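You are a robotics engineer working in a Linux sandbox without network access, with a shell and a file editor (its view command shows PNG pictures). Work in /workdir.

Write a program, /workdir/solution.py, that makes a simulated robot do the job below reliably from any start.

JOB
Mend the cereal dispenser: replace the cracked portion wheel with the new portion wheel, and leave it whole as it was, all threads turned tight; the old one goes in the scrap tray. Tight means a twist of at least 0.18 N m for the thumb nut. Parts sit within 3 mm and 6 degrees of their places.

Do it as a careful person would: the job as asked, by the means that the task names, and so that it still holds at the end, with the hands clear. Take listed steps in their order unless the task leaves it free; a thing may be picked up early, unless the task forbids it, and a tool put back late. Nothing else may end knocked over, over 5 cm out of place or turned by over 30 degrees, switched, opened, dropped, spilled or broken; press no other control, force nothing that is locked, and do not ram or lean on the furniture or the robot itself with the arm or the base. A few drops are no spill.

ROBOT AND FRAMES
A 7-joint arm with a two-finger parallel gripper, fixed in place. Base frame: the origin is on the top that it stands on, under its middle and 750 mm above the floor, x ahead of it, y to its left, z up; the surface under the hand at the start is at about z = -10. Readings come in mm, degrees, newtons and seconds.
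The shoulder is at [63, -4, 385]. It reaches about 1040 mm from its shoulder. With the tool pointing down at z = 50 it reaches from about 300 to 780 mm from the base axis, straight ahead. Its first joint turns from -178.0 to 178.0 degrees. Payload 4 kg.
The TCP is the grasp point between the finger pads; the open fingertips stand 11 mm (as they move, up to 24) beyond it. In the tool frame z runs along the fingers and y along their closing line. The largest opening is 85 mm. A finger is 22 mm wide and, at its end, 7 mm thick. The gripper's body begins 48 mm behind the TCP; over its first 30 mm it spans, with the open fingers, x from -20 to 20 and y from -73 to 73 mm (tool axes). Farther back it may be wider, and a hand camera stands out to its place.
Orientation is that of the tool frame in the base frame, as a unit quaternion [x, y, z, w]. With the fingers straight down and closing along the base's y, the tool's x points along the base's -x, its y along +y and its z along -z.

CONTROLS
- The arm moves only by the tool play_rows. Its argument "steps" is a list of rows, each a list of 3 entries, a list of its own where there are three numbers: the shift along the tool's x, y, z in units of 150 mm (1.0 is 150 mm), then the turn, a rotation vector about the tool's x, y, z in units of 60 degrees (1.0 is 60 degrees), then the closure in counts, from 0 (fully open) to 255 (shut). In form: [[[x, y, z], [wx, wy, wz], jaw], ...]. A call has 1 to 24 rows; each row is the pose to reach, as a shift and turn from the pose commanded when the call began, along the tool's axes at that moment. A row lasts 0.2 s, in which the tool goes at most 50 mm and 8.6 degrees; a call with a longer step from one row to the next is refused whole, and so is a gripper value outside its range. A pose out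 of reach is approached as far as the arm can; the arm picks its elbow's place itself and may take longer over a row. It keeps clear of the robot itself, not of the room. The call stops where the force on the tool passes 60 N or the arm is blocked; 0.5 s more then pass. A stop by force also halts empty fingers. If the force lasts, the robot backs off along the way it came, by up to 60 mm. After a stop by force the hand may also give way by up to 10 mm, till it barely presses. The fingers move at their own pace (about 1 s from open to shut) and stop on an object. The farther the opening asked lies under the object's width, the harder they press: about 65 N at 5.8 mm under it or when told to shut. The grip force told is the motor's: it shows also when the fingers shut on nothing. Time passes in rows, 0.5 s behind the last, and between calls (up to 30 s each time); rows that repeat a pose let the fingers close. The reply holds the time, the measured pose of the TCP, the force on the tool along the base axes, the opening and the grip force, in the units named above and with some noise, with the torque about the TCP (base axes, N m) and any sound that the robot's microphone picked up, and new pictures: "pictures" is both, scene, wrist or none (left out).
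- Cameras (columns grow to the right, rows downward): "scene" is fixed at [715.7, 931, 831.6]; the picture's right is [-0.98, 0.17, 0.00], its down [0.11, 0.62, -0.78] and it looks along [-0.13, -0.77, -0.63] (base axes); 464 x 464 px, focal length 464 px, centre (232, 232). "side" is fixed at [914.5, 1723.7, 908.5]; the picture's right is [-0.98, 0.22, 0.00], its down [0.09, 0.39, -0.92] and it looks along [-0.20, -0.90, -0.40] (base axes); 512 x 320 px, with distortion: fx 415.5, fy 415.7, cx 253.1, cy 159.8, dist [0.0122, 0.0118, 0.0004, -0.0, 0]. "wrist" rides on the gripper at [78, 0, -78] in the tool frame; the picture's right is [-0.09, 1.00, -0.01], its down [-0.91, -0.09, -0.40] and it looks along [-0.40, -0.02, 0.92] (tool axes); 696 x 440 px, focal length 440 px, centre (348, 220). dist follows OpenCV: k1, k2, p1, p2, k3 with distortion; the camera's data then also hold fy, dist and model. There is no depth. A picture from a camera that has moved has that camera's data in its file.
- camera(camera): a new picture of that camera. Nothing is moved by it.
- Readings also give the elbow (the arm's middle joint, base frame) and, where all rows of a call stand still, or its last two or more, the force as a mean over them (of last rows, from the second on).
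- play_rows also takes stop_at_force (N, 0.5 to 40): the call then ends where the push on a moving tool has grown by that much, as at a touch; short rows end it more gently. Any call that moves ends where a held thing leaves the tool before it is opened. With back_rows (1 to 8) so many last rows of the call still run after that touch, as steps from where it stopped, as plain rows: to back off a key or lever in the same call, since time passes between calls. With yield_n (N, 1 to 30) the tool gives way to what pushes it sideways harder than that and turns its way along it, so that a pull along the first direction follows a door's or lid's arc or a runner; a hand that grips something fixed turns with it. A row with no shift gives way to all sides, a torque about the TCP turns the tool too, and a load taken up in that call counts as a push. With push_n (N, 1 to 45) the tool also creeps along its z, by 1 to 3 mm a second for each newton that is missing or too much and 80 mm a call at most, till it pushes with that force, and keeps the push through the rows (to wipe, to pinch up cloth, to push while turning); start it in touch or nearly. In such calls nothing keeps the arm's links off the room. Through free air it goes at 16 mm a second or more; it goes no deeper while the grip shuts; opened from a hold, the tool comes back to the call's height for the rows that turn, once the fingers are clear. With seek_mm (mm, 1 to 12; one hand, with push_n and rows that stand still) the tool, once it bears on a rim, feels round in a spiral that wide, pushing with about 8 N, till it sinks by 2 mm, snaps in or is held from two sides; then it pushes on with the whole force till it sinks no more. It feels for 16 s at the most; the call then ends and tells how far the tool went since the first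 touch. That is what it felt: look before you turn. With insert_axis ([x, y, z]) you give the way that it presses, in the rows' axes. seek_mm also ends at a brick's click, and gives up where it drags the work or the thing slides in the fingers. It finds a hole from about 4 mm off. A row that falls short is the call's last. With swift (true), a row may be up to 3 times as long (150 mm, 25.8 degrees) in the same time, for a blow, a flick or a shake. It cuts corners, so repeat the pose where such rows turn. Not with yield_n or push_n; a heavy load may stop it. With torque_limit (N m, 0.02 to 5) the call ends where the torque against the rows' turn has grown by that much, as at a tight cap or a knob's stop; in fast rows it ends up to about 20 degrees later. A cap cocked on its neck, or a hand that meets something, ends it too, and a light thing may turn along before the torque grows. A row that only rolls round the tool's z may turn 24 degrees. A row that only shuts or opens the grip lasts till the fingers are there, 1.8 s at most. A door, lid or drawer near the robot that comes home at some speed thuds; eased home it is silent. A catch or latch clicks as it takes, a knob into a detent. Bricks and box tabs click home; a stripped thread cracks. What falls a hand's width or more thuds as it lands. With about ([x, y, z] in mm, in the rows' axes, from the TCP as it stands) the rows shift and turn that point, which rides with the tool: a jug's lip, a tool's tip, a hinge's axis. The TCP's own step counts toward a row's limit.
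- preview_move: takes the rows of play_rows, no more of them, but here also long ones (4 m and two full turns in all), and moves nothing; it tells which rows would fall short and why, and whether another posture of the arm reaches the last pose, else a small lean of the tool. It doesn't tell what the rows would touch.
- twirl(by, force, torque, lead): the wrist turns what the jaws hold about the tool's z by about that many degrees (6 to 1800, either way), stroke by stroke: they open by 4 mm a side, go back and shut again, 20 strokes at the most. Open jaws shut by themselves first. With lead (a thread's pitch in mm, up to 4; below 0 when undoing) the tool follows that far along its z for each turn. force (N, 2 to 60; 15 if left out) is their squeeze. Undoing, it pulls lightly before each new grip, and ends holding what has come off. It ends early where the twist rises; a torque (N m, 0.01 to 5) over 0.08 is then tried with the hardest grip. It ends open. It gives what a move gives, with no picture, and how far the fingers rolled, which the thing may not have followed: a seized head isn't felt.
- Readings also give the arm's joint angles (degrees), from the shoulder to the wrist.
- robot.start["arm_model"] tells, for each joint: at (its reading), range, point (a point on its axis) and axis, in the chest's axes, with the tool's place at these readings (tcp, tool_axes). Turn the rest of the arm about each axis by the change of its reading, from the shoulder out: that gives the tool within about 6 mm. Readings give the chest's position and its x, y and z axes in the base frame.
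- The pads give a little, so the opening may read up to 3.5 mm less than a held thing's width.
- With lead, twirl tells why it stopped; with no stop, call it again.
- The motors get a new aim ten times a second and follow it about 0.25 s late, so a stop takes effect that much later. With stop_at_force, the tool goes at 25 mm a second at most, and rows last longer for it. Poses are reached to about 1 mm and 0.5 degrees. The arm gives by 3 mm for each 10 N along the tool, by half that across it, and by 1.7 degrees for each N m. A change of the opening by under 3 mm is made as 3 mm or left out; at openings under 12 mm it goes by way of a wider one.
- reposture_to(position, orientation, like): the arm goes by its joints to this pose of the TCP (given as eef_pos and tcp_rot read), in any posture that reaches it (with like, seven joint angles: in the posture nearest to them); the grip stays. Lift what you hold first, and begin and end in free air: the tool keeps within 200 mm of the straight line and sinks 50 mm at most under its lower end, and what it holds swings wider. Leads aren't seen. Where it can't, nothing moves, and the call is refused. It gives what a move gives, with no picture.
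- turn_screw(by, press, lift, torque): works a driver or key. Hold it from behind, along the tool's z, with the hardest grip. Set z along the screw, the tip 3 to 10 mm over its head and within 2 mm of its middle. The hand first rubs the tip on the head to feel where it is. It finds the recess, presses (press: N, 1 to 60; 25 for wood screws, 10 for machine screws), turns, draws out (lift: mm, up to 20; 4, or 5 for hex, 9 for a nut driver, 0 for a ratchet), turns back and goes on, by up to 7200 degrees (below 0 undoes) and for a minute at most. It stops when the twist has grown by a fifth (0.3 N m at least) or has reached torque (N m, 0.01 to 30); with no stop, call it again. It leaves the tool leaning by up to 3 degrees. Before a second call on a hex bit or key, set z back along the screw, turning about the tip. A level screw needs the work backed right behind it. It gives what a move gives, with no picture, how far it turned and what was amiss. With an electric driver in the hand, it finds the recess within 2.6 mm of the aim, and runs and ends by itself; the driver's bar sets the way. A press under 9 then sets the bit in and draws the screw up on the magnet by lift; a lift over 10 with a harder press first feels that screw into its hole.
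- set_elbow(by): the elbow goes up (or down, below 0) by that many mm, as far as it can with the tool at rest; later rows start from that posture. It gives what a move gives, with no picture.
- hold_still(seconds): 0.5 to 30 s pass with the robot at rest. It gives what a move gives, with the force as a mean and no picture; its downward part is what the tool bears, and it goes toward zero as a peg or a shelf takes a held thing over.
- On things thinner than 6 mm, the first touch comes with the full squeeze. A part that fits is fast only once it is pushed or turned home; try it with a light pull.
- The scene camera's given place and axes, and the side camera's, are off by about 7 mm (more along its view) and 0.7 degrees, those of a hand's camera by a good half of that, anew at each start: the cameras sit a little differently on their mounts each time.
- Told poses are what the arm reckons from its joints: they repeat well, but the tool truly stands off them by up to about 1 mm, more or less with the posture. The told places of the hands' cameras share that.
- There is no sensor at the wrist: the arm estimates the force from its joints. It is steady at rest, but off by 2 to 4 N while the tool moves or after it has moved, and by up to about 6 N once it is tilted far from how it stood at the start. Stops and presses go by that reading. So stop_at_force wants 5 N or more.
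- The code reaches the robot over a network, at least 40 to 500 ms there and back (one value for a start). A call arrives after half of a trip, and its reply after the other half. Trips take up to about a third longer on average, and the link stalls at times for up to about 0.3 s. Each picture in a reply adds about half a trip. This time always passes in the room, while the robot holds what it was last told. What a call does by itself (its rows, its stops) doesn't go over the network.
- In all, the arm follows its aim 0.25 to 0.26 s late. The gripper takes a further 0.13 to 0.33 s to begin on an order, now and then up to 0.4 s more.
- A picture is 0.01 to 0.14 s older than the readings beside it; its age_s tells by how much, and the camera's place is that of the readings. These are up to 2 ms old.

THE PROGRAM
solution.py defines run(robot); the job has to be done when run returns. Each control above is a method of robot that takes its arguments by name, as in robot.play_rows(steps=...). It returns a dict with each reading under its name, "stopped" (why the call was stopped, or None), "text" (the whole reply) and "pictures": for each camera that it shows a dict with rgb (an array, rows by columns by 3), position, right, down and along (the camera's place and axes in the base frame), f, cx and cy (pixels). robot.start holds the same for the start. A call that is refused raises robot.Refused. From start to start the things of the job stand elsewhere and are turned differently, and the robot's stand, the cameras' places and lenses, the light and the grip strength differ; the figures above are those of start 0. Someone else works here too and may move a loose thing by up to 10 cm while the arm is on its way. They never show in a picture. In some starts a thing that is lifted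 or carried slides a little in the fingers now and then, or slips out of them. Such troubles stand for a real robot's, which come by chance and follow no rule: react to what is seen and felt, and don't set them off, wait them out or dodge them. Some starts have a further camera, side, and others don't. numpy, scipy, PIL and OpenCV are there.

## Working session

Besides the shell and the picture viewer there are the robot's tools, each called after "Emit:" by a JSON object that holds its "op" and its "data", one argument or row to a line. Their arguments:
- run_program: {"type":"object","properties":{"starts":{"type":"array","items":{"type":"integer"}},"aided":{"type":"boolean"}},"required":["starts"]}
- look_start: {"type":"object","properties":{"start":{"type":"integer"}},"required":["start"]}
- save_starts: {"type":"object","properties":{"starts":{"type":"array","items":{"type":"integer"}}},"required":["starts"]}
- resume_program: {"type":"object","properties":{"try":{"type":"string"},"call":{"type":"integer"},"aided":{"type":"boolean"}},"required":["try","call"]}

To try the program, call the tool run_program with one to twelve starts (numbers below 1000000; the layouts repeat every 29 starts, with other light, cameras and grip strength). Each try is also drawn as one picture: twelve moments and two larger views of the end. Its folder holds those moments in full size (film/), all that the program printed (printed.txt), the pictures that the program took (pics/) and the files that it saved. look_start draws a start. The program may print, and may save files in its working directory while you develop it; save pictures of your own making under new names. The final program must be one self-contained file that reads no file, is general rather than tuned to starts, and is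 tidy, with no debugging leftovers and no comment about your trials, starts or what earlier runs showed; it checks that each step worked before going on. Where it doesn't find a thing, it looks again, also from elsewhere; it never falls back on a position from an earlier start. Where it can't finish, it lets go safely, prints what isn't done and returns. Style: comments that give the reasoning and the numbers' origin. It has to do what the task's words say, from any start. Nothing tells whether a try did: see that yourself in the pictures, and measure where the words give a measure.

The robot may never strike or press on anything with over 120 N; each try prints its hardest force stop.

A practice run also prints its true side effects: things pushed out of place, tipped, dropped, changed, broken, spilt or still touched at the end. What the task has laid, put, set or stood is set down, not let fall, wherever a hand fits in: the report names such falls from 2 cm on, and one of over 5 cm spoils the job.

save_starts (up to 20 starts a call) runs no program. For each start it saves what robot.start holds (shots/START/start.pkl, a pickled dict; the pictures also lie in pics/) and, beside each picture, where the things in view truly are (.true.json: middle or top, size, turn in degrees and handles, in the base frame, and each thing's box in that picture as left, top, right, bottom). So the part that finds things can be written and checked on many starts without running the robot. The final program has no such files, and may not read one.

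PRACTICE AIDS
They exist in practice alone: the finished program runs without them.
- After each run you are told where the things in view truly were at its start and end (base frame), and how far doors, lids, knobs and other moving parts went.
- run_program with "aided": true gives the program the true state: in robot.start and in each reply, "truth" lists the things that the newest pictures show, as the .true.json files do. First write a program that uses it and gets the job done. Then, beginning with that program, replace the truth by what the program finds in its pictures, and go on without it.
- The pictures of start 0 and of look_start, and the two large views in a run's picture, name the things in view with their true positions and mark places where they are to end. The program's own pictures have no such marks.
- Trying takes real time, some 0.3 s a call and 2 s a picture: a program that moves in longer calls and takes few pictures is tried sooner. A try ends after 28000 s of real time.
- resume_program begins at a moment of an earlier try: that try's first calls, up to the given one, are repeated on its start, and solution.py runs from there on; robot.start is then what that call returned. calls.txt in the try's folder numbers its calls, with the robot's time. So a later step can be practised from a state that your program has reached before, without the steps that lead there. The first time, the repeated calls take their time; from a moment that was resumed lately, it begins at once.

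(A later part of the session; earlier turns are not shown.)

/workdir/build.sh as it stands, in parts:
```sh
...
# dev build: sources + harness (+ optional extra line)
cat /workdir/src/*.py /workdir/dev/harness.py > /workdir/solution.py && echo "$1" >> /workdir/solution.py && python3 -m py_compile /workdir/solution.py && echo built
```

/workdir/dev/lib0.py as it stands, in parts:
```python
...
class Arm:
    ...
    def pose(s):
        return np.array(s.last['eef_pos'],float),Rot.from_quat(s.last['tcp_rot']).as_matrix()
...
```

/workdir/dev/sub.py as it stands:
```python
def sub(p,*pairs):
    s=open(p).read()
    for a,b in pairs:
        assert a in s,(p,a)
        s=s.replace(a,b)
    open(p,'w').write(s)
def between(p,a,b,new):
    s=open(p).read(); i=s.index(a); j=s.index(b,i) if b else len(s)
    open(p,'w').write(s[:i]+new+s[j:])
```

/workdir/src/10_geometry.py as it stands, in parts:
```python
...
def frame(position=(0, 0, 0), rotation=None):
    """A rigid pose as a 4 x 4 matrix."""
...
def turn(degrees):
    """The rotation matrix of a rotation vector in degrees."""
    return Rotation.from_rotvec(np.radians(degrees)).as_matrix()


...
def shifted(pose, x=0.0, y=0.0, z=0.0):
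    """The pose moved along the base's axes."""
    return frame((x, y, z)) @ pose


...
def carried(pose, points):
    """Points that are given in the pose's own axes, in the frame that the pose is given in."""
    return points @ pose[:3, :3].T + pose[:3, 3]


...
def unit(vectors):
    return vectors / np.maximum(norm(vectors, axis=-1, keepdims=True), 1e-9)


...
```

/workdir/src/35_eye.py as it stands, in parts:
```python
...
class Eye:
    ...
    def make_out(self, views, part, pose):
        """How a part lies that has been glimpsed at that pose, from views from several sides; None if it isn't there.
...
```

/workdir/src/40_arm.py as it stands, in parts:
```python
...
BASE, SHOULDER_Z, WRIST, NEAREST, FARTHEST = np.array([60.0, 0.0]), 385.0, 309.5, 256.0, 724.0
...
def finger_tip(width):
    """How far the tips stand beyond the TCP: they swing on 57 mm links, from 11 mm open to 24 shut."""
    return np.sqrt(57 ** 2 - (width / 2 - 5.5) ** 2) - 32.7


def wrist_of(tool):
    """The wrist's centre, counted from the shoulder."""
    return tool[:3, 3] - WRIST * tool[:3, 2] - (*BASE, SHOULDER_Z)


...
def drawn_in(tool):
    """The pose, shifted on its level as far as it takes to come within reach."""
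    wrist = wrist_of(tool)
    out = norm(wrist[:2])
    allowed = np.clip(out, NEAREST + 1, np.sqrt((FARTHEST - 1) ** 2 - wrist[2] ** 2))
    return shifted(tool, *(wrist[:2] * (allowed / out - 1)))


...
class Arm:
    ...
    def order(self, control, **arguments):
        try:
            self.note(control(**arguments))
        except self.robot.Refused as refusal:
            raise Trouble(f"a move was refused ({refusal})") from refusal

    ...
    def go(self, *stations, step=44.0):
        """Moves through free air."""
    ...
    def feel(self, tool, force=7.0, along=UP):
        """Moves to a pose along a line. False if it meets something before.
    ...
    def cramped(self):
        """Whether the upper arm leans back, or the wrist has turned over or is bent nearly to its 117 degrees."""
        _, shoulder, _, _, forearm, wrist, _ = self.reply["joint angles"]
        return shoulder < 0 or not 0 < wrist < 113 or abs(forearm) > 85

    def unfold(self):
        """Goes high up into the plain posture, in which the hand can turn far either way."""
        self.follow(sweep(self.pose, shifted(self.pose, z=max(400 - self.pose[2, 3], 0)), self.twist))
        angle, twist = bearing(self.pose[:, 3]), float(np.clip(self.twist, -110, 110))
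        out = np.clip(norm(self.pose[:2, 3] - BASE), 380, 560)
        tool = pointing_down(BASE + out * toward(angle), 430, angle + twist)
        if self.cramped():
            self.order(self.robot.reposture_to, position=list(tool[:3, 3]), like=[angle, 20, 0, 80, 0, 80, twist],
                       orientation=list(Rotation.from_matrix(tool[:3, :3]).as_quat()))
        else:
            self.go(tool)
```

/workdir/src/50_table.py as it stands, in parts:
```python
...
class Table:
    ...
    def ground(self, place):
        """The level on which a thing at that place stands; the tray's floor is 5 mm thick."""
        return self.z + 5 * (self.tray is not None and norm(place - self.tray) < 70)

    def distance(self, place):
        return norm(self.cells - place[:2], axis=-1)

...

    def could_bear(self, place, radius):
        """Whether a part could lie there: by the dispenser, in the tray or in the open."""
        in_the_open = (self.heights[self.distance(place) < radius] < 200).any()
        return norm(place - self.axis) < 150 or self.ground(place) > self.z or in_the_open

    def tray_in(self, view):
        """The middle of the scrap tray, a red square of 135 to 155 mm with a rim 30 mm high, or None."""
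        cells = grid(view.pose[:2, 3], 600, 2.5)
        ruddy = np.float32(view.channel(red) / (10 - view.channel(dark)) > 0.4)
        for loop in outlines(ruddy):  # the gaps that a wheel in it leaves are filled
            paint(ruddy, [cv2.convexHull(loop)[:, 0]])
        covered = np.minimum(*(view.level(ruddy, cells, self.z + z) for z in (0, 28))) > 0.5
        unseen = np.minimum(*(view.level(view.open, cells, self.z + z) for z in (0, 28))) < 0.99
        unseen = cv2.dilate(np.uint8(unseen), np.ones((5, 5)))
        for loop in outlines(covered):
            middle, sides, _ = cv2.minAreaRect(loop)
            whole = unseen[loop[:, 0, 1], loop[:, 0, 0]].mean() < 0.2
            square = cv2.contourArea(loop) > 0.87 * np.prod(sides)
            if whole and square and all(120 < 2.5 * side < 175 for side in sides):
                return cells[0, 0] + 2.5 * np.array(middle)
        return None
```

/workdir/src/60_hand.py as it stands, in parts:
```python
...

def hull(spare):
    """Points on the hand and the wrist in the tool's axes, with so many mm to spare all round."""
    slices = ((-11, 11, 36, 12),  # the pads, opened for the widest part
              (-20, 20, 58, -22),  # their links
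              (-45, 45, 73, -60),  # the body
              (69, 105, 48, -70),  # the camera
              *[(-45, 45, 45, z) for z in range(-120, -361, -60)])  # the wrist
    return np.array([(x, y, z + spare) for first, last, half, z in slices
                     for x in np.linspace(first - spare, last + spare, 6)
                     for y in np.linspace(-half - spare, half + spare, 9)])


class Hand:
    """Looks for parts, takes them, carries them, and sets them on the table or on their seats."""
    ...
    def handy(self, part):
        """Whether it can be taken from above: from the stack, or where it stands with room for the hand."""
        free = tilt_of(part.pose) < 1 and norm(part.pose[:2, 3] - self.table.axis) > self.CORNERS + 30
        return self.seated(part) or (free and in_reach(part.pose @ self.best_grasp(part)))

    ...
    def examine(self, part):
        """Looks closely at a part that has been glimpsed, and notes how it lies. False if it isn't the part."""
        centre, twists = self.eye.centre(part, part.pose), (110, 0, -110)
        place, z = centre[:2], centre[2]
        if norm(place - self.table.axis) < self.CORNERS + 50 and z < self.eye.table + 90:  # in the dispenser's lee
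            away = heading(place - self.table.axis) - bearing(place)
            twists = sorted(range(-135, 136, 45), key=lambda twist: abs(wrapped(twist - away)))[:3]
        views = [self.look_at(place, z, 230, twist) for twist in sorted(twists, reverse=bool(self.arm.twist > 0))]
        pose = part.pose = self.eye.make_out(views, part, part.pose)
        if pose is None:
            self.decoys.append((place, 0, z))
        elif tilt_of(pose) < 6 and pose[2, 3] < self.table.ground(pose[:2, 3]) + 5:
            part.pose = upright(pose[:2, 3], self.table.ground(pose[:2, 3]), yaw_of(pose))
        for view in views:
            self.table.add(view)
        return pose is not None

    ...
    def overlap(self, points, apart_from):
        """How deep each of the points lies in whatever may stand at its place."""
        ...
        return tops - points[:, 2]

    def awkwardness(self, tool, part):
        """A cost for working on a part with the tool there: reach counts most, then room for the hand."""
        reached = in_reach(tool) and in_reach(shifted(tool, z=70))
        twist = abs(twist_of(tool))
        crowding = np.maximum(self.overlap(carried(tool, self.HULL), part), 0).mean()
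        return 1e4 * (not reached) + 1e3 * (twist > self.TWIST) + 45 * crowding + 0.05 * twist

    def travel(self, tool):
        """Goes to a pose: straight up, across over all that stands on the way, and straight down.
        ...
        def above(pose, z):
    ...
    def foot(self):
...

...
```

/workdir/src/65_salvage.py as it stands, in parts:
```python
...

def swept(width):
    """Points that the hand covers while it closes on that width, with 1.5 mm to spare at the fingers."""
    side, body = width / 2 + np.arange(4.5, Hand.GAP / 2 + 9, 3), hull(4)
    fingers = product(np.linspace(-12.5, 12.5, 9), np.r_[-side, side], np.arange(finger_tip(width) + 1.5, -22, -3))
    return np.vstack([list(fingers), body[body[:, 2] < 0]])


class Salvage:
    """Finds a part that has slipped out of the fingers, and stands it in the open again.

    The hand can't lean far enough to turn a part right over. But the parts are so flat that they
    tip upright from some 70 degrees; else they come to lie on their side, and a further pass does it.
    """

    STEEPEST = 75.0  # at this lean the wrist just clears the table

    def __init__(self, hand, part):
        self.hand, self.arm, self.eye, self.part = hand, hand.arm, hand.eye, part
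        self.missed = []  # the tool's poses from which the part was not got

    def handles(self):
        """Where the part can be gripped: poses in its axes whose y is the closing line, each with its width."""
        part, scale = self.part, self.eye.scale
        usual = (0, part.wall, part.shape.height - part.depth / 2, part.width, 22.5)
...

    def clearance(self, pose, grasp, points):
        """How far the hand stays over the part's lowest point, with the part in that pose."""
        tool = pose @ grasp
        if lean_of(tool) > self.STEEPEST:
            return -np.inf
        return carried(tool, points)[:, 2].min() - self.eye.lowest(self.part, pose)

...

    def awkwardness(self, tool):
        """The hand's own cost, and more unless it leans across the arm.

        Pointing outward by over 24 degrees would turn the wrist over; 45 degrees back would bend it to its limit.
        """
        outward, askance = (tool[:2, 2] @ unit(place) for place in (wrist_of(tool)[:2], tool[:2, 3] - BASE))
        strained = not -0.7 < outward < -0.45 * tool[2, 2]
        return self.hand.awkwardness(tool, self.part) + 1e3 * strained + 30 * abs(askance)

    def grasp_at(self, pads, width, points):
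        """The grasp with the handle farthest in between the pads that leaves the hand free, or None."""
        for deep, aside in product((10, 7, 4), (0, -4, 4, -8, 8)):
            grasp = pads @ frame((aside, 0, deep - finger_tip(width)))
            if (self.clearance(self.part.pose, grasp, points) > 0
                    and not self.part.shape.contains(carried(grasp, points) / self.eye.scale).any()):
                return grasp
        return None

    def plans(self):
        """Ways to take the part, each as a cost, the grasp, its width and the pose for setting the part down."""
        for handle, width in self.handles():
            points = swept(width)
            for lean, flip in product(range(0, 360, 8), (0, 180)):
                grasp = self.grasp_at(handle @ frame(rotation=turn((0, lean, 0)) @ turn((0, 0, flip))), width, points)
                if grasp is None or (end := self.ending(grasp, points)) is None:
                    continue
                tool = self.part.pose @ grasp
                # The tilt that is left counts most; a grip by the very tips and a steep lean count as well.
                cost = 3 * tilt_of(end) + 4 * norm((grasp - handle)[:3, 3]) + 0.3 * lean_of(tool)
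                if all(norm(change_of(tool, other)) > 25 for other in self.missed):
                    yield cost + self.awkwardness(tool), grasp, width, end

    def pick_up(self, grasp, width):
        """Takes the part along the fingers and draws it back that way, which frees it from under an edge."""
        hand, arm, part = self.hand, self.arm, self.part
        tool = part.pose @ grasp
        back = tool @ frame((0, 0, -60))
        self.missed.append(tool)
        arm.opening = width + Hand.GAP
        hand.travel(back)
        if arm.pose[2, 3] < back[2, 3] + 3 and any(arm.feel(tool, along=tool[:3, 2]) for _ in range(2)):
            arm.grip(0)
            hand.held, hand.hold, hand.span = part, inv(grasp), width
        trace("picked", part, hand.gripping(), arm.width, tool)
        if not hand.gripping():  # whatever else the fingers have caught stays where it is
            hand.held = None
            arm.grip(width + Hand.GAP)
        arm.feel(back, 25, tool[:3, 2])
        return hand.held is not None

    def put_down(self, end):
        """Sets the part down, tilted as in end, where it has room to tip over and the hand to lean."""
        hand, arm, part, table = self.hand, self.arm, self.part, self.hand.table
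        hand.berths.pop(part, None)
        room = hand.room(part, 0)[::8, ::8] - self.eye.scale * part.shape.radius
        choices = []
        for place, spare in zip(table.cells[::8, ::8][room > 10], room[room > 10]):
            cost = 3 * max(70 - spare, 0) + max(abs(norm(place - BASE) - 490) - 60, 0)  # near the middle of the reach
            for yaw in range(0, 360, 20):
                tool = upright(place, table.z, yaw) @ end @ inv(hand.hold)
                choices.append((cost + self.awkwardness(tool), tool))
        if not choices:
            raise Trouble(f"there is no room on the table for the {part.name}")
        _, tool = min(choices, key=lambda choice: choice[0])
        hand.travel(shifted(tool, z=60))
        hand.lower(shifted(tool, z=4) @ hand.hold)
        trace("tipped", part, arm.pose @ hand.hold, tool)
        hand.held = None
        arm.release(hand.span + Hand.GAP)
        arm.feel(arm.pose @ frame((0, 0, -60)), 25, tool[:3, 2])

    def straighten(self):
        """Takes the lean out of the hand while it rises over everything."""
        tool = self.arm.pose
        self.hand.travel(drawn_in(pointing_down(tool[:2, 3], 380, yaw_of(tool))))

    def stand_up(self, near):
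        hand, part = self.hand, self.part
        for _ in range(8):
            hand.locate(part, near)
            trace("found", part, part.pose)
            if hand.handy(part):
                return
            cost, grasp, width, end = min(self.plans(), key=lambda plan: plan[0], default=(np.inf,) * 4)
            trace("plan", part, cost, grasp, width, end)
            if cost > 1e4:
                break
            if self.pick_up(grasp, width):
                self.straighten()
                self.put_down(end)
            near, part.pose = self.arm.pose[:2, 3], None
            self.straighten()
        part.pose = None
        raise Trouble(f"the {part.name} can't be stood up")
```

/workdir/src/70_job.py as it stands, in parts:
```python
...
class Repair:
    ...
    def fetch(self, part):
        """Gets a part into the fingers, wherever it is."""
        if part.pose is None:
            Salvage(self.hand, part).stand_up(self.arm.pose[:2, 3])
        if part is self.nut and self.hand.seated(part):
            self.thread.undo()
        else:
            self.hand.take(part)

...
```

```bash
cd /workdir; python3 dev/tl.py 043_start1 566 586 | cut -c1-150;  python3 dev/tl.py 043_start5 304 308 | cut -c1-150; python3 dev/tl.py 043_start9 436 445 | cut -c1-190; python3 dev/tl.py 043_start9 457 520 -t | grep "plan\|picked\|TRUE"| cut -c1-190;  python3 dev/tl.py 043_start25 190 197 | cut -c1-190; python3 dev/tl.py 043_start25 215 226 | cut -c1-190; python3 dev/tl.py 043_start25 427 435 | cut -c1-190
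```

```text
043_start1 [ 0.93 -2.15]
566 t1514 6 303.9 278.7 304.8 tw-69 w 85.2 g0 F1 -0 2 Tz -0.1 
567 PIC 628_ 
568 t1519 11 95.4 254.0 269.5 tw-100 w 85.2 g0 F-0 0 1 Tz 0.0 
569 PIC 630_ 
570 t1524 20 40.5 256.0 267.6 tw-3 w 85.2 g0 F1 0 2 Tz -0.07 
571 PIC 632_ 
572 t1529 20 16.8 253.2 298.0 tw92 w 85.2 g0 F1 0 1 Tz -0.08 
    572 trouble the arm did not arrive: out of reach
573 t1532 12 stop_a=25 16.7 253.6 347.9 tw92 w 85.2 g0 F1 -1 0 Tz -0.12 
574 t1537 21 56.7 208.0 306.6 tw-39 w 52.3 g0 F0 -1 2 Tz -0.12 
575 t1539 6 60.6 199.8 286.0 tw-61 w 52.3 g0 F-1 -1 4 Tz -0.14 
576 t1544 21 stop_a=7.0 60.9 200.0 191.8 tw-61 w 52.1 g0 F0 -1 3 Tz -0.05 
577 t1548 21 stop_a=7.0 60.9 200.5 127.1 tw-61 w 52.3 g0 F0 -2 3 Tz -0.12 
578 t1549 12 stop_a=7.0 60.9 200.6 127.1 tw-61 w 52.3 g0 F1 -2 3 Tz -0.13 
    578 trouble the fingers do not get round the thumb nut
579 t1552 12 stop_a=25 61.4 200.3 176.8 tw-61 w 52.3 g0 F-1 -2 1 Tz -0.41 
580 t1555 12 197.1 217.3 304.2 tw-58 w 85.2 g0 F0 -1 1 Tz -0.04 
581 PIC 642_ 
582 t1560 21 -0.8 249.8 303.5 tw18 w 85.2 g0 F1 -1 2 Tz 0.08 
    582 trouble the arm did not arrive: out of reach
583 t1564 12 stop_a=25 -0.5 250.1 354.0 tw18 w 85.2 g0 F1 -1 -0 Tz -0.11 
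584 t1568 2 -0.5 249.2 385.6 tw18 w 85.2 g0 F1 -0 0 Tz -0.19 
    584 trouble a move was refused (it found no way there; nothing moved)
585 t1571 12 stop_a=25 -0.4 249.3 411.4 tw18 w 85.2 g0 F0 -0 1 Tz -0.2 
586 t1572 1 -0.4 249.4 411.3 tw18 w 85.2 g0 F0 -0 1 Tz -0.21 
    586 trouble a move was refused (it found no way there; nothing moved)
043_start5 [ 0.94 -0.72]
304 PIC 353_ 
    304 make_out baffle plate 280 (164.8 200.1 -0.5 y-14.7 t0.6)
    304 found baffle plate (164.8 200.1 -0.6 y-14.7 t0.0)
305 t761 21 166.1 204.8 154.0 tw35 w 58.0 g0 F1 -2 -2 Tz 0.21 
306 t762 5 163.9 203.9 112.8 tw42 w 58.0 g0 F1 1 -2 Tz 0.15 
    306 trouble the arm did not arrive: out of reach
307 t765 12 stop_a=25 163.4 204.2 163.2 tw42 w 58.0 g0 F0 -1 -4 Tz 0.07 
308 t767 7 163.7 203.4 112.4 tw43 w 58.0 g0 F2 -1 -3 Tz 0.22 
    308 trouble the arm did not arrive: out of reach
043_start9 [ 0.94 -5.23]
436 PIC 492_ 
    436 make_out cracked wheel 220 (375.6 276.3 41.3 y-44.8 t141.7)
    436 found cracked wheel (375.6 276.3 41.3 y-44.8 t141.7)
    436 plan cracked wheel 347 (-25.8 44.7 7.0 y-60.0 t80.0) 3.77 (-5.5 9.5 33.0 y5.0 t36.0)
437 t1244 21 285.1 263.0 153.7 tw-11 w 26.3 g0 F-2 -1 1 Tz -0.02 
438 t1245 3 284.1 264.3 142.6 tw-10 w 26.3 g0 F-2 -2 2 Tz 0.03 
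439 t1248 9 stop_a=7.0 284.9 263.9 103.2 tw-11 w 25.9 g0 F-3 -1 2 Tz 0.04 
440 t1250 14 stop_a=7.0 295.9 264.1 93.9 tw-10 w 26.3 g0 F-2 -3 2 Tz 0.15 row 5: the force on the tool  cereal hoppe 296 356 foot -5 y-160 t0
441 t1251 11 stop_a=7.0 296.3 264.3 93.5 tw-9 w 25.9 g0 F-3 -0 4 Tz -0.11 row 2: the force on the tool  cereal hoppe 297 357 foot -5 y-159 t0
    441 picked cracked wheel False 25.9 (329.5 266.6 63.6 y38.6 t131.6)
442 t1252 1 296.3 264.2 93.5 tw-9 w 25.9 g0 F-3 -1 4 Tz -0.1 
443 t1254 4 stop_a=25 285.0 263.6 103.0 tw-11 w 26.3 g0 F-2 -2 0 Tz 0.0 
444 t1256 7 286.1 265.8 400.5 tw-11 w 26.3 g0 F-2 -2 0 Tz -0.13 
445 t1259 8 305.9 288.5 429.2 tw-11 w 26.3 g0 F-0 1 2 Tz -0.12 
    457 plan cracked wheel 383 (48.2 0.0 -0.1 y180.0 t48.0) 3.77 (16.2 -0.0 43.5 y-0.0 t60.0)
    461 picked cracked wheel False 25.6 (335.6 270.3 67.4 y25.2 t157.4)
    475 plan cracked wheel 468 (-45.2 0.0 -2.6 y-0.0 t32.0) 3.77 (-18.1 0.0 48.9 y0.0 t76.0)
    478 picked cracked wheel False 25.6 (345.1 309.4 43.4 y-23.6 t131.7)
    492 plan cracked wheel 522 (41.6 0.0 -4.2 y180.0 t16.0) 3.77 (18.7 -0.0 51.3 y180.0 t92.0)
    496 picked cracked wheel False 25.2 (343.0 272.8 66.8 y14.9 t154.5)
    510 plan cracked wheel 531 (18.8 32.6 -4.8 y60.0 t0.0) 3.77 (8.9 15.4 55.0 y-40.1 t108.0)
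    514 picked cracked wheel True 3.6 (351.3 304.9 45.0 y135.2 t141.7)
043_start25 [ 0.98 -6.31]
190 PIC 229_ 
    190 make_out stirrer 149 (624.1 214.2 13.7 y-10.4 t179.8)
    190 found stirrer (624.1 214.2 13.7 y-10.4 t179.8)
    190 plan stirrer 555 (-17.7 -30.6 -10.2 y60.0 t32.0) 3.91 (-3.9 -6.8 26.4 y-28.8 t88.0)
191 t492 21 605.4 253.8 157.2 tw-12 w 26.3 g0 F1 -1 1 Tz 0.04 
192 t496 14 601.3 277.7 137.9 tw-97 w 26.3 g0 F0 -0 -1 Tz 0.24 
193 t498 15 stop_a=7.0 601.9 277.8 116.0 tw-98 w 26.3 g0 F1 -1 -2 Tz 0.0 row 7: the force on the tool 
194 t500 10 stop_a=7.0 601.9 276.8 105.7 tw-98 w 26.3 g0 F0 -1 -0 Tz 0.06 row 5: the force on the tool 
    194 picked stirrer False 26.3 (612.2 247.5 23.8 y-70.4 t147.8)
195 t501 1 601.9 277.2 106.1 tw-98 w 26.3 g0 F0 -1 -0 Tz 0.05 
196 t503 6 stop_a=25 604.2 283.3 94.1 tw-98 w 26.3 g0 F1 -0 1 Tz 0.03 row 6: the force on the tool 
197 t506 12 603.5 283.8 380.1 tw-98 w 26.3 g0 F0 -0 -1 Tz 0.14 
043_start25 [ 0.98 -6.31]
215 PIC 257_ 
    215 make_out stirrer 144 (624.1 214.1 13.3 y-130.5 t179.5)
    215 found stirrer (624.1 214.1 13.3 y-130.5 t179.5)
    215 plan stirrer 658 (-15.6 27.1 -10.3 y120.0 t0.0) 3.91 (-3.7 6.5 23.4 y40.1 t108.0)
216 t600 11 613.0 244.1 143.7 tw86 w 25.9 g0 F1 -1 1 Tz 0.13 
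217 t604 14 stop_a=7.0 613.6 244.5 82.7 tw86 w 25.9 g0 F0 0 1 Tz 0.29 
218 t607 14 stop_a=7.0 613.7 242.9 23.1 tw86 w 25.9 g0 F1 -2 2 Tz 0.3 
219 t609 1 613.6 243.1 23.0 tw86 w 3.7 g75 F1 -1 1 Tz 0.27  cereal stirr 620 224 foot -6 y109 t180 cereal hoppe 530 335 foot -6 y173 t0
    219 picked stirrer True 3.7 (613.6 243.6 23.3 y109.5 t179.5)
220 t612 14 stop_a=25 612.5 243.0 76.5 tw86 w 4.1 g75 F5 -1 -16 Tz 0.03  cereal stirr 619 224 foot 42 y110 t175
221 t615 11 605.9 248.7 387.6 tw85 w 4.1 g75 F1 -1 -1 Tz 0.21  cereal stirr 612 233 foot 335 y110 t154
222 t620 21 624.1 -0.8 355.2 tw24 w 4.1 g76 F1 1 -0 Tz 0.09  cereal stirr 601 -11 foot 320 y24 t174
    222 trouble the arm did not arrive: out of reach
223 t625 21 stop_a=7.0 624.2 -0.9 260.4 tw24 w 4.1 g76 F0 -0 1 Tz 0.3  cereal stirr 601 -11 foot 225 y24 t174
224 t630 21 stop_a=7.0 624.1 -1.3 166.7 tw24 w 4.1 g76 F2 -0 2 Tz 0.28  cereal stirr 601 -12 foot 132 y24 t174
225 t634 21 stop_a=7.0 624.8 -0.7 96.2 tw24 w 4.1 g75 F-1 -1 2 Tz 0.29 row 18: the force on the tool cereal stirr 601 -11 foot 62 y24 t174
226 t635 1 624.8 -0.7 96.2 tw24 w 4.1 g20 F-0 -1 2 Tz 0.27 
043_start25 [ 0.98 -6.31]
427 PIC 482_ 
    427 make_out lid 124 (632.2 -126.1 26.3 y0.0 t180.0)
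    427 found lid (632.2 -126.1 26.3 y0.0 t180.0)
    427 plan lid 298 (55.7 -9.7 -19.5 y-90.0 t48.0) 3.91 (-0.0 -7.5 52.2 y-0.0 t60.0)
428 t1227 21 668.4 -92.8 226.1 tw21 w 26.3 g0 F0 -0 -1 Tz 0.16 
429 t1230 14 687.6 -72.9 166.8 tw96 w 26.3 g0 F1 1 1 Tz 0.03 
430 t1233 18 stop_a=7.0 688.5 -71.6 124.4 tw97 w 26.3 g0 F0 1 2 Tz 0.09 row 12: the force on the tool
431 t1235 9 stop_a=7.0 688.5 -70.6 122.5 tw96 w 26.3 g0 F2 2 2 Tz -0.27 row 3: the force on the tool 
    431 picked lid False 26.3 (687.9 -116.5 45.7 y90.0 t132.0)
432 t1236 1 688.4 -70.6 122.3 tw96 w 26.3 g0 F3 4 2 Tz -0.33 
433 t1237 6 stop_a=25 689.0 -71.4 117.1 tw95 w 26.3 g0 F2 1 1 Tz -0.04 row 2: the force on the tool 
434 t1241 13 689.5 -67.4 380.5 tw95 w 26.3 g0 F1 -1 -0 Tz 0.14 
435 t1244 8 688.6 26.1 314.3 tw81 w 85.1 g0 F0 -1 0 Tz 0.0 
```

```bash
cd /workdir && python3 - <<'EOF'
import sys; sys.path.insert(0,'/workdir/dev')
from sub import *
S='/workdir/src/65_salvage.py'; E='/workdir/src/35_eye.py'; H='/workdir/src/60_hand.py'; J='/workdir/src/70_job.py'; A='/workdir/src/40_arm.py'; T='/workdir/src/50_table.py'
between(S,'    def awkwardness','    def grasp_at','''    def awkwardness(self, tool):
        """The hand's own cost, and more for whatever it would meet on its way in, and unless it leans across the arm.

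        Pointing outward by over 24 degrees would turn the wrist over; 45 degrees back would bend it to its limit.
        """
        depths = [self.hand.overlap(carried(pose, self.HULL), self.part) for pose in (tool, tool @ self.BACK)]
        met = np.maximum(np.reshape(depths, (-1, SLICE)).max(1), 0).sum()
        outward, askance = (tool[:2, 2] @ unit(place) for place in (wrist_of(tool)[:2], tool[:2, 3] - BASE))
        strained = not -0.7 < outward < -0.45 * tool[2, 2]
        return self.hand.awkwardness(tool, self.part) + 2 * met + 1e3 * strained + 30 * abs(askance)

''')
between(S,'def swept(','class Salvage','')
sub(S,('''    STEEPEST = 75.0  # at this lean the wrist just clears the table
''','''    HULL = hull(4)
    STEEPEST = 75.0  # at this lean the wrist just clears the table
    BACK = frame((0, 0, -60))  # from a grasp to where the fingers are clear of the part
'''),
('''    def clearance(''','''    def swept(self, width):
        """Points that the hand covers while it closes on that width, with 1.5 mm to spare at the fingers."""
        side = width / 2 + np.arange(4.5, Hand.GAP / 2 + 9, 3)
        fingers = product(np.linspace(-12.5, 12.5, 9), np.r_[-side, side], np.arange(finger_tip(width) + 1.5, -22, -3))
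        return np.vstack([list(fingers), self.HULL[SLICE:]])

    def clearance('''),('points = swept(width)','points = self.swept(width)'),
('back = tool @ frame((0, 0, -60))','back = tool @ self.BACK'),('arm.pose @ frame((0, 0, -60))','arm.pose @ self.BACK'),
('''        hand.travel(back)
        if arm.pose[2, 3] < back[2, 3] + 3 and any(arm.feel(tool, along=tool[:3, 2]) for _ in range(2)):
''','''        self.hover(back)
        hand.travel(back)
        if arm.pose[2, 3] > back[2, 3] + 3:
            return False
        if arm.feel(tool, along=tool[:3, 2]) or arm.feel(tool, along=tool[:3, 2]):
'''),
('''        hand.travel(shifted(tool, z=60))
''','''        self.hover(tool)
        hand.travel(shifted(tool, z=60))
'''),
('''    def straighten(self):
        """Takes the lean out of the hand while it rises over everything."""
        tool = self.arm.pose
''','''    def hover(self, tool):
        """Brings the hand upright over everything, above that pose. Leaning, it can't travel far."""
'''),('self.straighten()','self.hover(self.arm.pose)'))
sub(H,('def hull(spare):','SLICE = 6 * 9  # the points in each slice of the hull\n\n\ndef hull(spare):'),
('''        centre, twists = self.eye.centre(part, part.pose), (110, 0, -110)
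        place, z = centre[:2], centre[2]
''','''        glimpse, part.pose = part.pose, None
        centre, twists = self.eye.centre(part, glimpse), (110, 0, -110)
        place, z = centre[:2], centre[2]
'''),('make_out(views, part, part.pose)','make_out(views, part, glimpse)'))
between(T,'    def could_bear','    def tray_in','''    def could_bear(self, place, radius):
        """Whether a part could be got from there: by the dispenser, in the tray, or in the open.

        The arm keeps its hand 240 mm from its own foot.
        """
        in_the_open = (self.heights[self.distance(place) < radius] < 200).any()
        on_the_top = in_the_open or norm(place - self.axis) < 150 or self.ground(place) > self.z
        return on_the_top and norm(place - BASE) > 240

''')
sub(A,('np.clip(out, NEAREST + 1, ','np.clip(out, NEAREST + 35, '),('as far as it takes to come within reach."""','as far as it takes to come within reach and leave the hand room to turn."""'),
('''        if self.cramped():
            self.order(self.robot.reposture_to, position=list(tool[:3, 3]), like=[angle, 20, 0, 80, 0, 80, twist],
                       orientation=list(Rotation.from_matrix(tool[:3, :3]).as_quat()))
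        else:
            self.go(tool)
''','''        if self.cramped():
            with suppress(Trouble):  # if the joints find no way, rows at least lead out of the corner
                self.order(self.robot.reposture_to, position=list(tool[:3, 3]), like=[angle, 20, 0, 80, 0, 80, twist],
                           orientation=list(Rotation.from_matrix(tool[:3, :3]).as_quat()))
                return
        self.go(tool)
'''))
sub(J,('''        if part.pose is None:
            Salvage(self.hand, part).stand_up(self.arm.pose[:2, 3])
''','''        if part.pose is None or not self.hand.handy(part):
            Salvage(self.hand, part).stand_up()
'''))
sub(S,('''    def stand_up(self, near):
        hand, part = self.hand, self.part
''','''    def stand_up(self):
        """Ends with the part where it can be taken from above."""
        hand, part = self.hand, self.part
        near = (self.arm.pose if part.pose is None else part.pose)[:2, 3]
'''))
EOF
./build.sh "$(cat dev/bench.py; echo "BENCH=[('stirrer','disp'),('cracked wheel','tray'),('cracked wheel','disp'),('baffle plate','disp'),('hopper','disp'),('lid','disp'),('thumb nut','disp')]")"; awk 'length > 120 {print FILENAME": "FNR}' src/*.py
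```

```text
built
```

Emit:
{"op": "run_program", "data": {
  "starts": [2,9,11,16,18,22,25,27],
  "aided": true
}}

```text
start 2: the program ran to its end; ended at 2416 s after 575 calls; force stops 0; side effects: none; picture: runs/044_start2/film.png
truly, at the start (base frame, mm): portion wheel middle [289.0, 137.0, 19.0], turned -141.0 degrees; baffle plate middle [432.0, 274.0, 123.0], turned -130.0 degrees; cereal stirrer middle [418.0, 272.0, 150.0], turned -130.0 degrees; cereal hopper middle [425.0, 280.0, 173.0], turned -130.0 degrees; hopper lid middle [425.0, 280.0, 240.0], turned -130.0 degrees; thumb nut middle [425.0, 280.0, 169.0], turned -130.0 degrees; cracked portion wheel middle [425.0, 280.0, 112.0], turned -130.0 degrees; scrap top [424.0, -64.0, -4.0], turned -131.0 degrees; scrap tray middle [424.0, -64.0, 7.0], turned -131.0 degrees
truly, at the end (base frame, mm): portion wheel middle [290.0, 140.0, 19.0], turned -133.0 degrees; baffle plate middle [245.0, 70.0, 9.0], turned 131.0 degrees; cereal stirrer middle [118.0, 358.0, 3.0], turned -129.0 degrees; cereal hopper middle [260.0, 442.0, 49.0], turned -72.0 degrees; hopper lid middle [420.0, 500.0, 10.0], turned -121.0 degrees; thumb nut middle [242.0, 306.0, 1.0], turned -37.0 degrees; cracked portion wheel middle [346.0, -235.0, 19.0], turned 79.0 degrees; scrap top [426.0, -67.0, -4.0], turned -133.0 degrees
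   [191] out of reach, approached as far as the arm can: row 9 (row 9: joint 4 at its end (1 is at the shoulder); short by 19.0 mm and 8.0 degrees)
Could not get stirrer: the arm did not arrive: out of reach.
   [192] out of reach, approached as far as the arm can: row 3 (row 3: joint 4 at its end (1 is at the shoulder); short by 5.0 mm and 0.0 degrees)
   [194] heard: thud
== stirrer disp True found [(182, 179), (207, 0)] picked [1] ev [141, 141] true 118 358 foot -7 tilt 0
   [234] heard: thud
   [254] out of reach, approached as far as the arm can: row 8 (row 8: joint 4 at its end (1 is at the shoulder); short by 20.0 mm and 6.0 degrees)
Could not get cracked wheel: the arm did not arrive: out of reach.
   [255] out of reach, approached as far as the arm can: row 5 (row 5: joint 4 at its end (1 is at the shoulder); short by 6.0 mm and 0.0 degrees)
   [257] heard: thud
== cracked wheel tray True found [(245, 141), (270, 142), (300, 0)] picked [1, 1] ev [251, 278, 290] true 345 -235 foot -7 tilt 0
   [324] heard: thud
   [347] out of reach, approached as far as the arm can: row 15 (row 15: joint 6, 7 at its end (1 is at the shoulder); short by 11.0 mm and 1.0 degrees)
Could not get cracked wheel: the arm did not arrive: out of reach.
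   [357] out of reach, approached as far as the arm can: row 1 (row 1: joint 6, 7 at its end (1 is at the shoulder); short by 31.0 mm and 0.0 degrees)
Could not get cracked wheel: the arm did not arrive: out of reach.
   [358] out of reach, approached as far as the arm can: row 4 (row 4: joint 6, 7 at its end (1 is at the shoulder); short by 6.0 mm and 0.0 degrees)
== cracked wheel disp True found [(335, 179), (371, 179), (398, 0)] picked [1, 1] ev [276, 310, 292] true 346 -235 foot -7 tilt 0
Could not get baffle plate: the baffle plate is nowhere to be seen.
   [513] out of reach, approached as far as the arm can: row 6 (row 6: the arm would meet the robot's body; short by 12.0 mm and 1.0 degrees)
Could not get baffle plate: the arm did not arrive: out of reach.
Could not get baffle plate: the baffle plate is nowhere to be seen.
== baffle plate disp False found [] picked [] ev [0, 0, 0, 0] true 245 70 foot -22 tilt 168
The dispenser is mended, and the cracked wheel is in the scrap tray.
real 4036 s, cpu 1693, calls 572

start 9: the program ran to its end; ended at 1596 s after 477 calls; force stops 0; side effects: cd wheel old was dropped, not set down; picture: runs/044_start9/film.png
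truly, at the start (base frame, mm): portion wheel middle [328.0, 49.0, 19.0], turned 46.0 degrees; baffle plate middle [470.0, 208.0, 113.0], turned -130.0 degrees; cereal stirrer middle [458.0, 206.0, 138.0], turned -130.0 degrees; cereal hopper middle [464.0, 213.0, 159.0], turned -130.0 degrees; hopper lid middle [464.0, 213.0, 220.0], turned -130.0 degrees; thumb nut middle [464.0, 213.0, 155.0], turned -130.0 degrees; cracked portion wheel middle [464.0, 213.0, 104.0], turned -130.0 degrees; scrap top [373.0, -134.0, -1.0], turned -124.0 degrees; scrap tray middle [373.0, -134.0, 11.0], turned -124.0 degrees
truly, at the end (base frame, mm): portion wheel middle [318.0, 40.0, 19.0], turned 65.0 degrees; baffle plate middle [614.0, 17.0, 4.0], turned -150.0 degrees; cereal stirrer middle [556.0, -113.0, 4.0], turned -10.0 degrees; cereal hopper middle [320.0, 381.0, 46.0], turned -160.0 degrees; hopper lid middle [572.0, 404.0, 11.0], turned -120.0 degrees; thumb nut middle [466.0, 30.0, 2.0], turned -50.0 degrees; cracked portion wheel middle [164.0, -104.0, 21.0], turned -102.0 degrees; scrap top [373.0, -133.0, -1.0], turned -124.0 degrees
== stirrer disp True found [(194, 179), (225, 179), (252, 0)] picked [1, 1] ev [126, 141, 133] true 556 -113 foot -5 tilt 0
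   [277] heard: thud
== cracked wheel tray True found [(288, 25), (314, 0)] picked [1] ev [292, 282] true 417 524 foot -5 tilt 0
Could not get cracked wheel: the cracked wheel is nowhere to be seen.
Could not get cracked wheel: the cracked wheel is nowhere to be seen.
== cracked wheel disp False found [] picked [] ev [0, 0, 0, 0, 0, 0] true 164 -104 foot -39 tilt 142
The dispenser is mended, and the cracked wheel is in the scrap tray.
real 2272 s, cpu 457, calls 477

start 11: the program ran to its end; ended at 1258 s after 396 calls; force stops 0; side effects: none; picture: runs/044_start11/film.png
truly, at the start (base frame, mm): portion wheel middle [556.0, -211.0, 22.0], turned 178.0 degrees; baffle plate middle [476.0, -37.0, 118.0], turned -34.0 degrees; cereal stirrer middle [479.0, -49.0, 144.0], turned -34.0 degrees; cereal hopper middle [471.0, -44.0, 166.0], turned -34.0 degrees; hopper lid middle [471.0, -44.0, 228.0], turned -34.0 degrees; thumb nut middle [471.0, -44.0, 161.0], turned -34.0 degrees; cracked portion wheel middle [471.0, -44.0, 109.0], turned -34.0 degrees; scrap top [750.0, -94.0, 1.0], turned -22.0 degrees
truly, at the end (base frame, mm): portion wheel middle [556.0, -211.0, 22.0], turned 178.0 degrees; baffle plate middle [633.0, 132.0, 7.0], turned -28.0 degrees; cereal stirrer middle [616.0, -324.0, 7.0], turned -150.0 degrees; cereal hopper middle [366.0, -251.0, 50.0], turned 12.0 degrees; hopper lid middle [495.0, -355.0, 13.0], turned -74.0 degrees; thumb nut middle [375.0, 111.0, 5.0], turned -40.0 degrees; cracked portion wheel middle [232.0, 156.0, 22.0], turned -20.0 degrees; scrap top [748.0, -92.0, 1.0], turned -22.0 degrees; leaflet middle [351.0, 338.0, 127.0], turned -30.0 degrees
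   [164] heard: thud
   [207] out of reach, approached as far as the arm can: row 20 (row 20: the arm would meet the robot's body; short by 6.0 mm and 0.0 degrees)
   [208] out of reach, approached as far as the arm can: row 1 (row 1: the arm would meet the robot's body; short by 4.0 mm and 0.0 degrees)
== stirrer disp True found [(175, 170), (203, 178), (220, 178), (246, 0)] picked [1, 1] ev [138, 137, 144, 151] true 616 -324 foot -3 tilt 0
   [271] heard: thud
   [319] out of reach, approached as far as the arm can: row 8 (row 8: the arm would meet the robot's body; short by 5.0 mm and 1.0 degrees)
Could not get cracked wheel: the arm did not arrive: out of reach.
Could not get cracked wheel: the cracked wheel is nowhere to be seen.
Could not get cracked wheel: the cracked wheel is nowhere to be seen.
== cracked wheel tray False found [(282, 141)] picked [1] ev [216] true 232 156 foot -3 tilt 0
The dispenser is mended, and the cracked wheel is in the scrap tray.
real 1946 s, cpu 428, calls 396

start 16: the program ran to its end; ended at 894 s after 250 calls; force stops 0; side effects: none; picture: runs/044_start16/film.png
truly, at the start (base frame, mm): portion wheel middle [403.0, 501.0, 26.0], turned 26.0 degrees; baffle plate middle [224.0, 423.0, 127.0], turned 52.0 degrees; cereal stirrer middle [238.0, 426.0, 153.0], turned 52.0 degrees; cereal hopper middle [231.0, 418.0, 176.0], turned 52.0 degrees; hopper lid middle [231.0, 418.0, 241.0], turned 52.0 degrees; thumb nut middle [231.0, 418.0, 172.0], turned 52.0 degrees; cracked portion wheel middle [231.0, 418.0, 117.0], turned 52.0 degrees; scrap top [305.0, 648.0, 4.0], turned 85.0 degrees; leaflet middle [-137.0, 298.0, 127.0], turned 56.0 degrees
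truly, at the end (base frame, mm): portion wheel middle [403.0, 501.0, 26.0], turned 26.0 degrees; baffle plate middle [53.0, 596.0, 10.0], turned 60.0 degrees; cereal stirrer middle [49.0, 225.0, 10.0], turned -78.0 degrees; cereal hopper middle [385.0, 250.0, 55.0], turned -38.0 degrees; hopper lid middle [512.0, 381.0, 17.0], turned 22.0 degrees; thumb nut middle [244.0, 231.0, 8.0], turned -134.0 degrees; cracked portion wheel middle [307.0, 646.0, 30.0], turned 24.0 degrees; scrap top [305.0, 648.0, 4.0], turned 85.0 degrees
Could not bench: the stirrer is nowhere to be seen.
The dispenser is mended, and the cracked wheel is in the scrap tray.
real 1401 s, cpu 288, calls 250

start 18: the program ran to its end; ended at 1932 s after 675 calls; force stops 0; side effects: none; picture: runs/044_start18/film.png
truly, at the start (base frame, mm): portion wheel middle [366.0, 166.0, 20.0], turned -173.0 degrees; baffle plate middle [528.0, 312.0, 113.0], turned -128.0 degrees; cereal stirrer middle [516.0, 309.0, 137.0], turned -128.0 degrees; cereal hopper middle [522.0, 317.0, 158.0], turned -128.0 degrees; hopper lid middle [522.0, 317.0, 218.0], turned -128.0 degrees; thumb nut middle [522.0, 317.0, 154.0], turned -128.0 degrees; cracked portion wheel middle [522.0, 317.0, 104.0], turned -128.0 degrees; scrap top [486.0, 32.0, 0.0], turned -123.0 degrees; scrap tray middle [486.0, 32.0, 10.0], turned -123.0 degrees
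truly, at the end (base frame, mm): 
== stirrer disp True found [(186, 14), (213, 0)] picked [1] ev [133, 149] true 414 -102 foot -4 tilt 0
   [238] heard: thud
== cracked wheel tray True found [(249, 142), (275, 0)] picked [1] ev [281, 300] true 620 -61 foot -4 tilt 0
== cracked wheel disp True found [(327, 25), (352, 0)] picked [1] ev [0, 325, 289] true 596 -96 foot -4 tilt 0
== baffle plate disp True found [(388, 51), (415, 0)] picked [1] ev [279, 294] true 398 508 foot -4 tilt 0
== hopper disp True found [(459, 89), (485, 0)] picked [1] ev [425, 339] true 306 346 foot -4 tilt 180
== lid disp True found [(538, 54), (566, 0)] picked [1] ev [0, 0, 81, 145] true 411 287 foot 197 tilt 0
   [590] heard: thud, thud
== thumb nut disp True found [(605, 172), (635, 85), (660, 0)] picked [1, 1] ev [96, 85, 77] true 661 24 foot -4 tilt 0
The dispenser is mended, and the cracked wheel is in the scrap tray.
real 2544 s, cpu 433, calls 675

start 22: the program ran to its end; ended at 1234 s after 348 calls; force stops 0; side effects: none; picture: runs/044_start22/film.png
truly, at the start (base frame, mm): portion wheel middle [455.0, 321.0, 20.0], turned 30.0 degrees; baffle plate middle [609.0, 412.0, 120.0], turned -127.0 degrees; cereal stirrer middle [596.0, 409.0, 146.0], turned -127.0 degrees; cereal hopper middle [602.0, 417.0, 169.0], turned -127.0 degrees; hopper lid middle [602.0, 417.0, 233.0], turned -127.0 degrees; thumb nut middle [602.0, 417.0, 164.0], turned -127.0 degrees; cracked portion wheel middle [602.0, 417.0, 110.0], turned -127.0 degrees; scrap top [455.0, 44.0, -2.0], turned -128.0 degrees
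truly, at the end (base frame, mm): portion wheel middle [455.0, 321.0, 20.0], turned 30.0 degrees; baffle plate middle [286.0, 286.0, 4.0], turned -126.0 degrees; cereal stirrer middle [509.0, 401.0, 94.0], turned -170.0 degrees; cereal hopper middle [361.0, 450.0, 49.0], turned -167.0 degrees; hopper lid middle [656.0, 110.0, 11.0], turned -157.0 degrees; thumb nut middle [591.0, -75.0, 2.0], turned 114.0 degrees; cracked portion wheel middle [456.0, 43.0, 24.0], turned 116.0 degrees; scrap top [455.0, 44.0, -2.0], turned -128.0 degrees; handle board middle [304.0, -163.0, 61.0], turned -139.0 degrees; cross divider middle [270.0, -124.0, 20.0], turned -139.0 degrees; divider rest middle [270.0, -124.0, 4.0], turned -139.0 degrees; cross divider middle [236.0, -85.0, 20.0], turned -139.0 degrees; toppings sign middle [130.0, -101.0, 18.0], turned -84.0 degrees; caddy base middle [52.0, -295.0, 17.0], turned -127.0 degrees; scrap tray middle [455.0, 44.0, 8.0], turned -128.0 degrees; blueberry jar middle [37.0, -490.0, 35.0], turned -127.0 degrees
   [176] heard: thud
Could not get stirrer: the stirrer is nowhere to be seen.
CRASH SystemError: bench limit; stirrer true 509 401 foot 84 tilt 0
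real 1979 s, cpu 496, calls 348

start 25: the program ran to its end; ended at 1416 s after 520 calls; force stops 0; side effects: cd hopper on the floor; picture: runs/044_start25/film.png
truly, at the start (base frame, mm): portion wheel middle [518.0, 0.0, 19.0], turned 137.0 degrees; baffle plate middle [648.0, 112.0, 117.0], turned -147.0 degrees; cereal stirrer middle [635.0, 114.0, 142.0], turned -147.0 degrees; cereal hopper middle [644.0, 119.0, 165.0], turned -147.0 degrees; hopper lid middle [644.0, 119.0, 227.0], turned -147.0 degrees; thumb nut middle [644.0, 119.0, 160.0], turned -147.0 degrees; cracked portion wheel middle [644.0, 119.0, 107.0], turned -147.0 degrees; scrap top [438.0, -227.0, -2.0], turned -126.0 degrees; scrap tray middle [438.0, -227.0, 9.0], turned -126.0 degrees; handle board middle [180.0, -321.0, 71.0], turned -171.0 degrees; cross divider middle [171.0, -263.0, 24.0], turned -171.0 degrees
truly, at the end (base frame, mm): portion wheel middle [478.0, -16.0, 19.0], turned 115.0 degrees; baffle plate middle [429.0, 138.0, 3.0], turned -100.0 degrees; cereal stirrer middle [381.0, -37.0, 3.0], turned 159.0 degrees; cereal hopper middle [3422.0, -49.0, -684.0], turned 135.0 degrees; hopper lid middle [664.0, -123.0, 10.0], turned 166.0 degrees; thumb nut middle [626.0, -237.0, 1.0], turned -116.0 degrees; cracked portion wheel middle [391.0, -395.0, 19.0], turned 19.0 degrees; scrap top [439.0, -227.0, -2.0], turned -123.0 degrees
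== stirrer disp True found [(182, 0)] picked [] ev [126] true 381 -37 foot -6 tilt 0
   [210] heard: thud
== cracked wheel tray True found [(221, 20), (242, 20), (270, 0)] picked [0, 1] ev [286, 286, 303] true 390 -395 foot -6 tilt 0
== cracked wheel disp True found [(305, 141), (334, 0)] picked [1] ev [257, 305] true 391 -395 foot -6 tilt 0
== baffle plate disp True found [(370, 6), (395, 0)] picked [1] ev [273, 289] true 429 138 foot -6 tilt 0
   [421] heard: thud, thud, thud
Could not get hopper: the hopper is nowhere to be seen.
Could not get hopper: the hopper is nowhere to be seen.
== hopper disp False found [] picked [] ev [0, 0, 0, 0] true 3422 -49 foot -766 tilt 90
The dispenser is mended, and the cracked wheel is in the scrap tray.
real 2062 s, cpu 357, calls 520

start 27: the program ran to its end; ended at 828 s after 319 calls; force stops 0; side effects: none; picture: runs/044_start27/film.png
truly, at the start (base frame, mm): portion wheel middle [472.0, 248.0, 23.0], turned 123.0 degrees; baffle plate middle [286.0, 310.0, 119.0], turned 7.0 degrees; cereal stirrer middle [296.0, 303.0, 144.0], turned 7.0 degrees; cereal hopper middle [287.0, 302.0, 166.0], turned 7.0 degrees; hopper lid middle [287.0, 302.0, 228.0], turned 7.0 degrees; thumb nut middle [287.0, 302.0, 161.0], turned 7.0 degrees; cracked portion wheel middle [287.0, 302.0, 109.0], turned 7.0 degrees; scrap top [680.0, 358.0, 2.0], turned 7.0 degrees
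truly, at the end (base frame, mm): 
   [176] heard: thud, thud
== stirrer disp True found [(189, 0)] picked [] ev [111] true 550 154 foot -2 tilt 0
   [217] heard: thud
   [261] t=609 STOP stopped in row 13: the arm was blocked (forearm on something outside); the commanded pose 
Could not get cracked wheel: the arm did not arrive: stopped in row 13: the arm was blocked (forearm on something outside); the commanded pose is now the measured one.
   [275] t=663 STOP stopped in row 13: the arm was blocked (forearm on something outside); the commanded pose 
Could not get cracked wheel: the arm did not arrive: stopped in row 13: the arm was blocked (forearm on something outside); the commanded pose is now the measured one.
   [289] t=716 STOP stopped in row 13: the arm was blocked (forearm on something outside); the commanded pose 
Could not get cracked wheel: the arm did not arrive: stopped in row 13: the arm was blocked (forearm on something outside); the commanded pose is now the measured one.
   [303] t=770 STOP stopped in row 13: the arm was blocked (forearm on something outside); the commanded pose 
Could not get cracked wheel: the arm did not arrive: stopped in row 13: the arm was blocked (forearm on something outside); the commanded pose is now the measured one.
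   [317] t=825 STOP stopped in row 13: the arm was blocked (forearm on something outside); the commanded pose 
Could not get cracked wheel: the arm did not arrive: stopped in row 13: the arm was blocked (forearm on something outside); the commanded pose is now the measured one.
== cracked wheel tray False found [(228, 178), (258, 179), (273, 179), (287, 179), (301, 179), (315, 179)] picked [1] ev [268, 297, 289, 293, 286, 292] true -205 263 foot -3 tilt 179
The dispenser is mended, and the cracked wheel is in the scrap tray.
real 1112 s, cpu 144, calls 319
```

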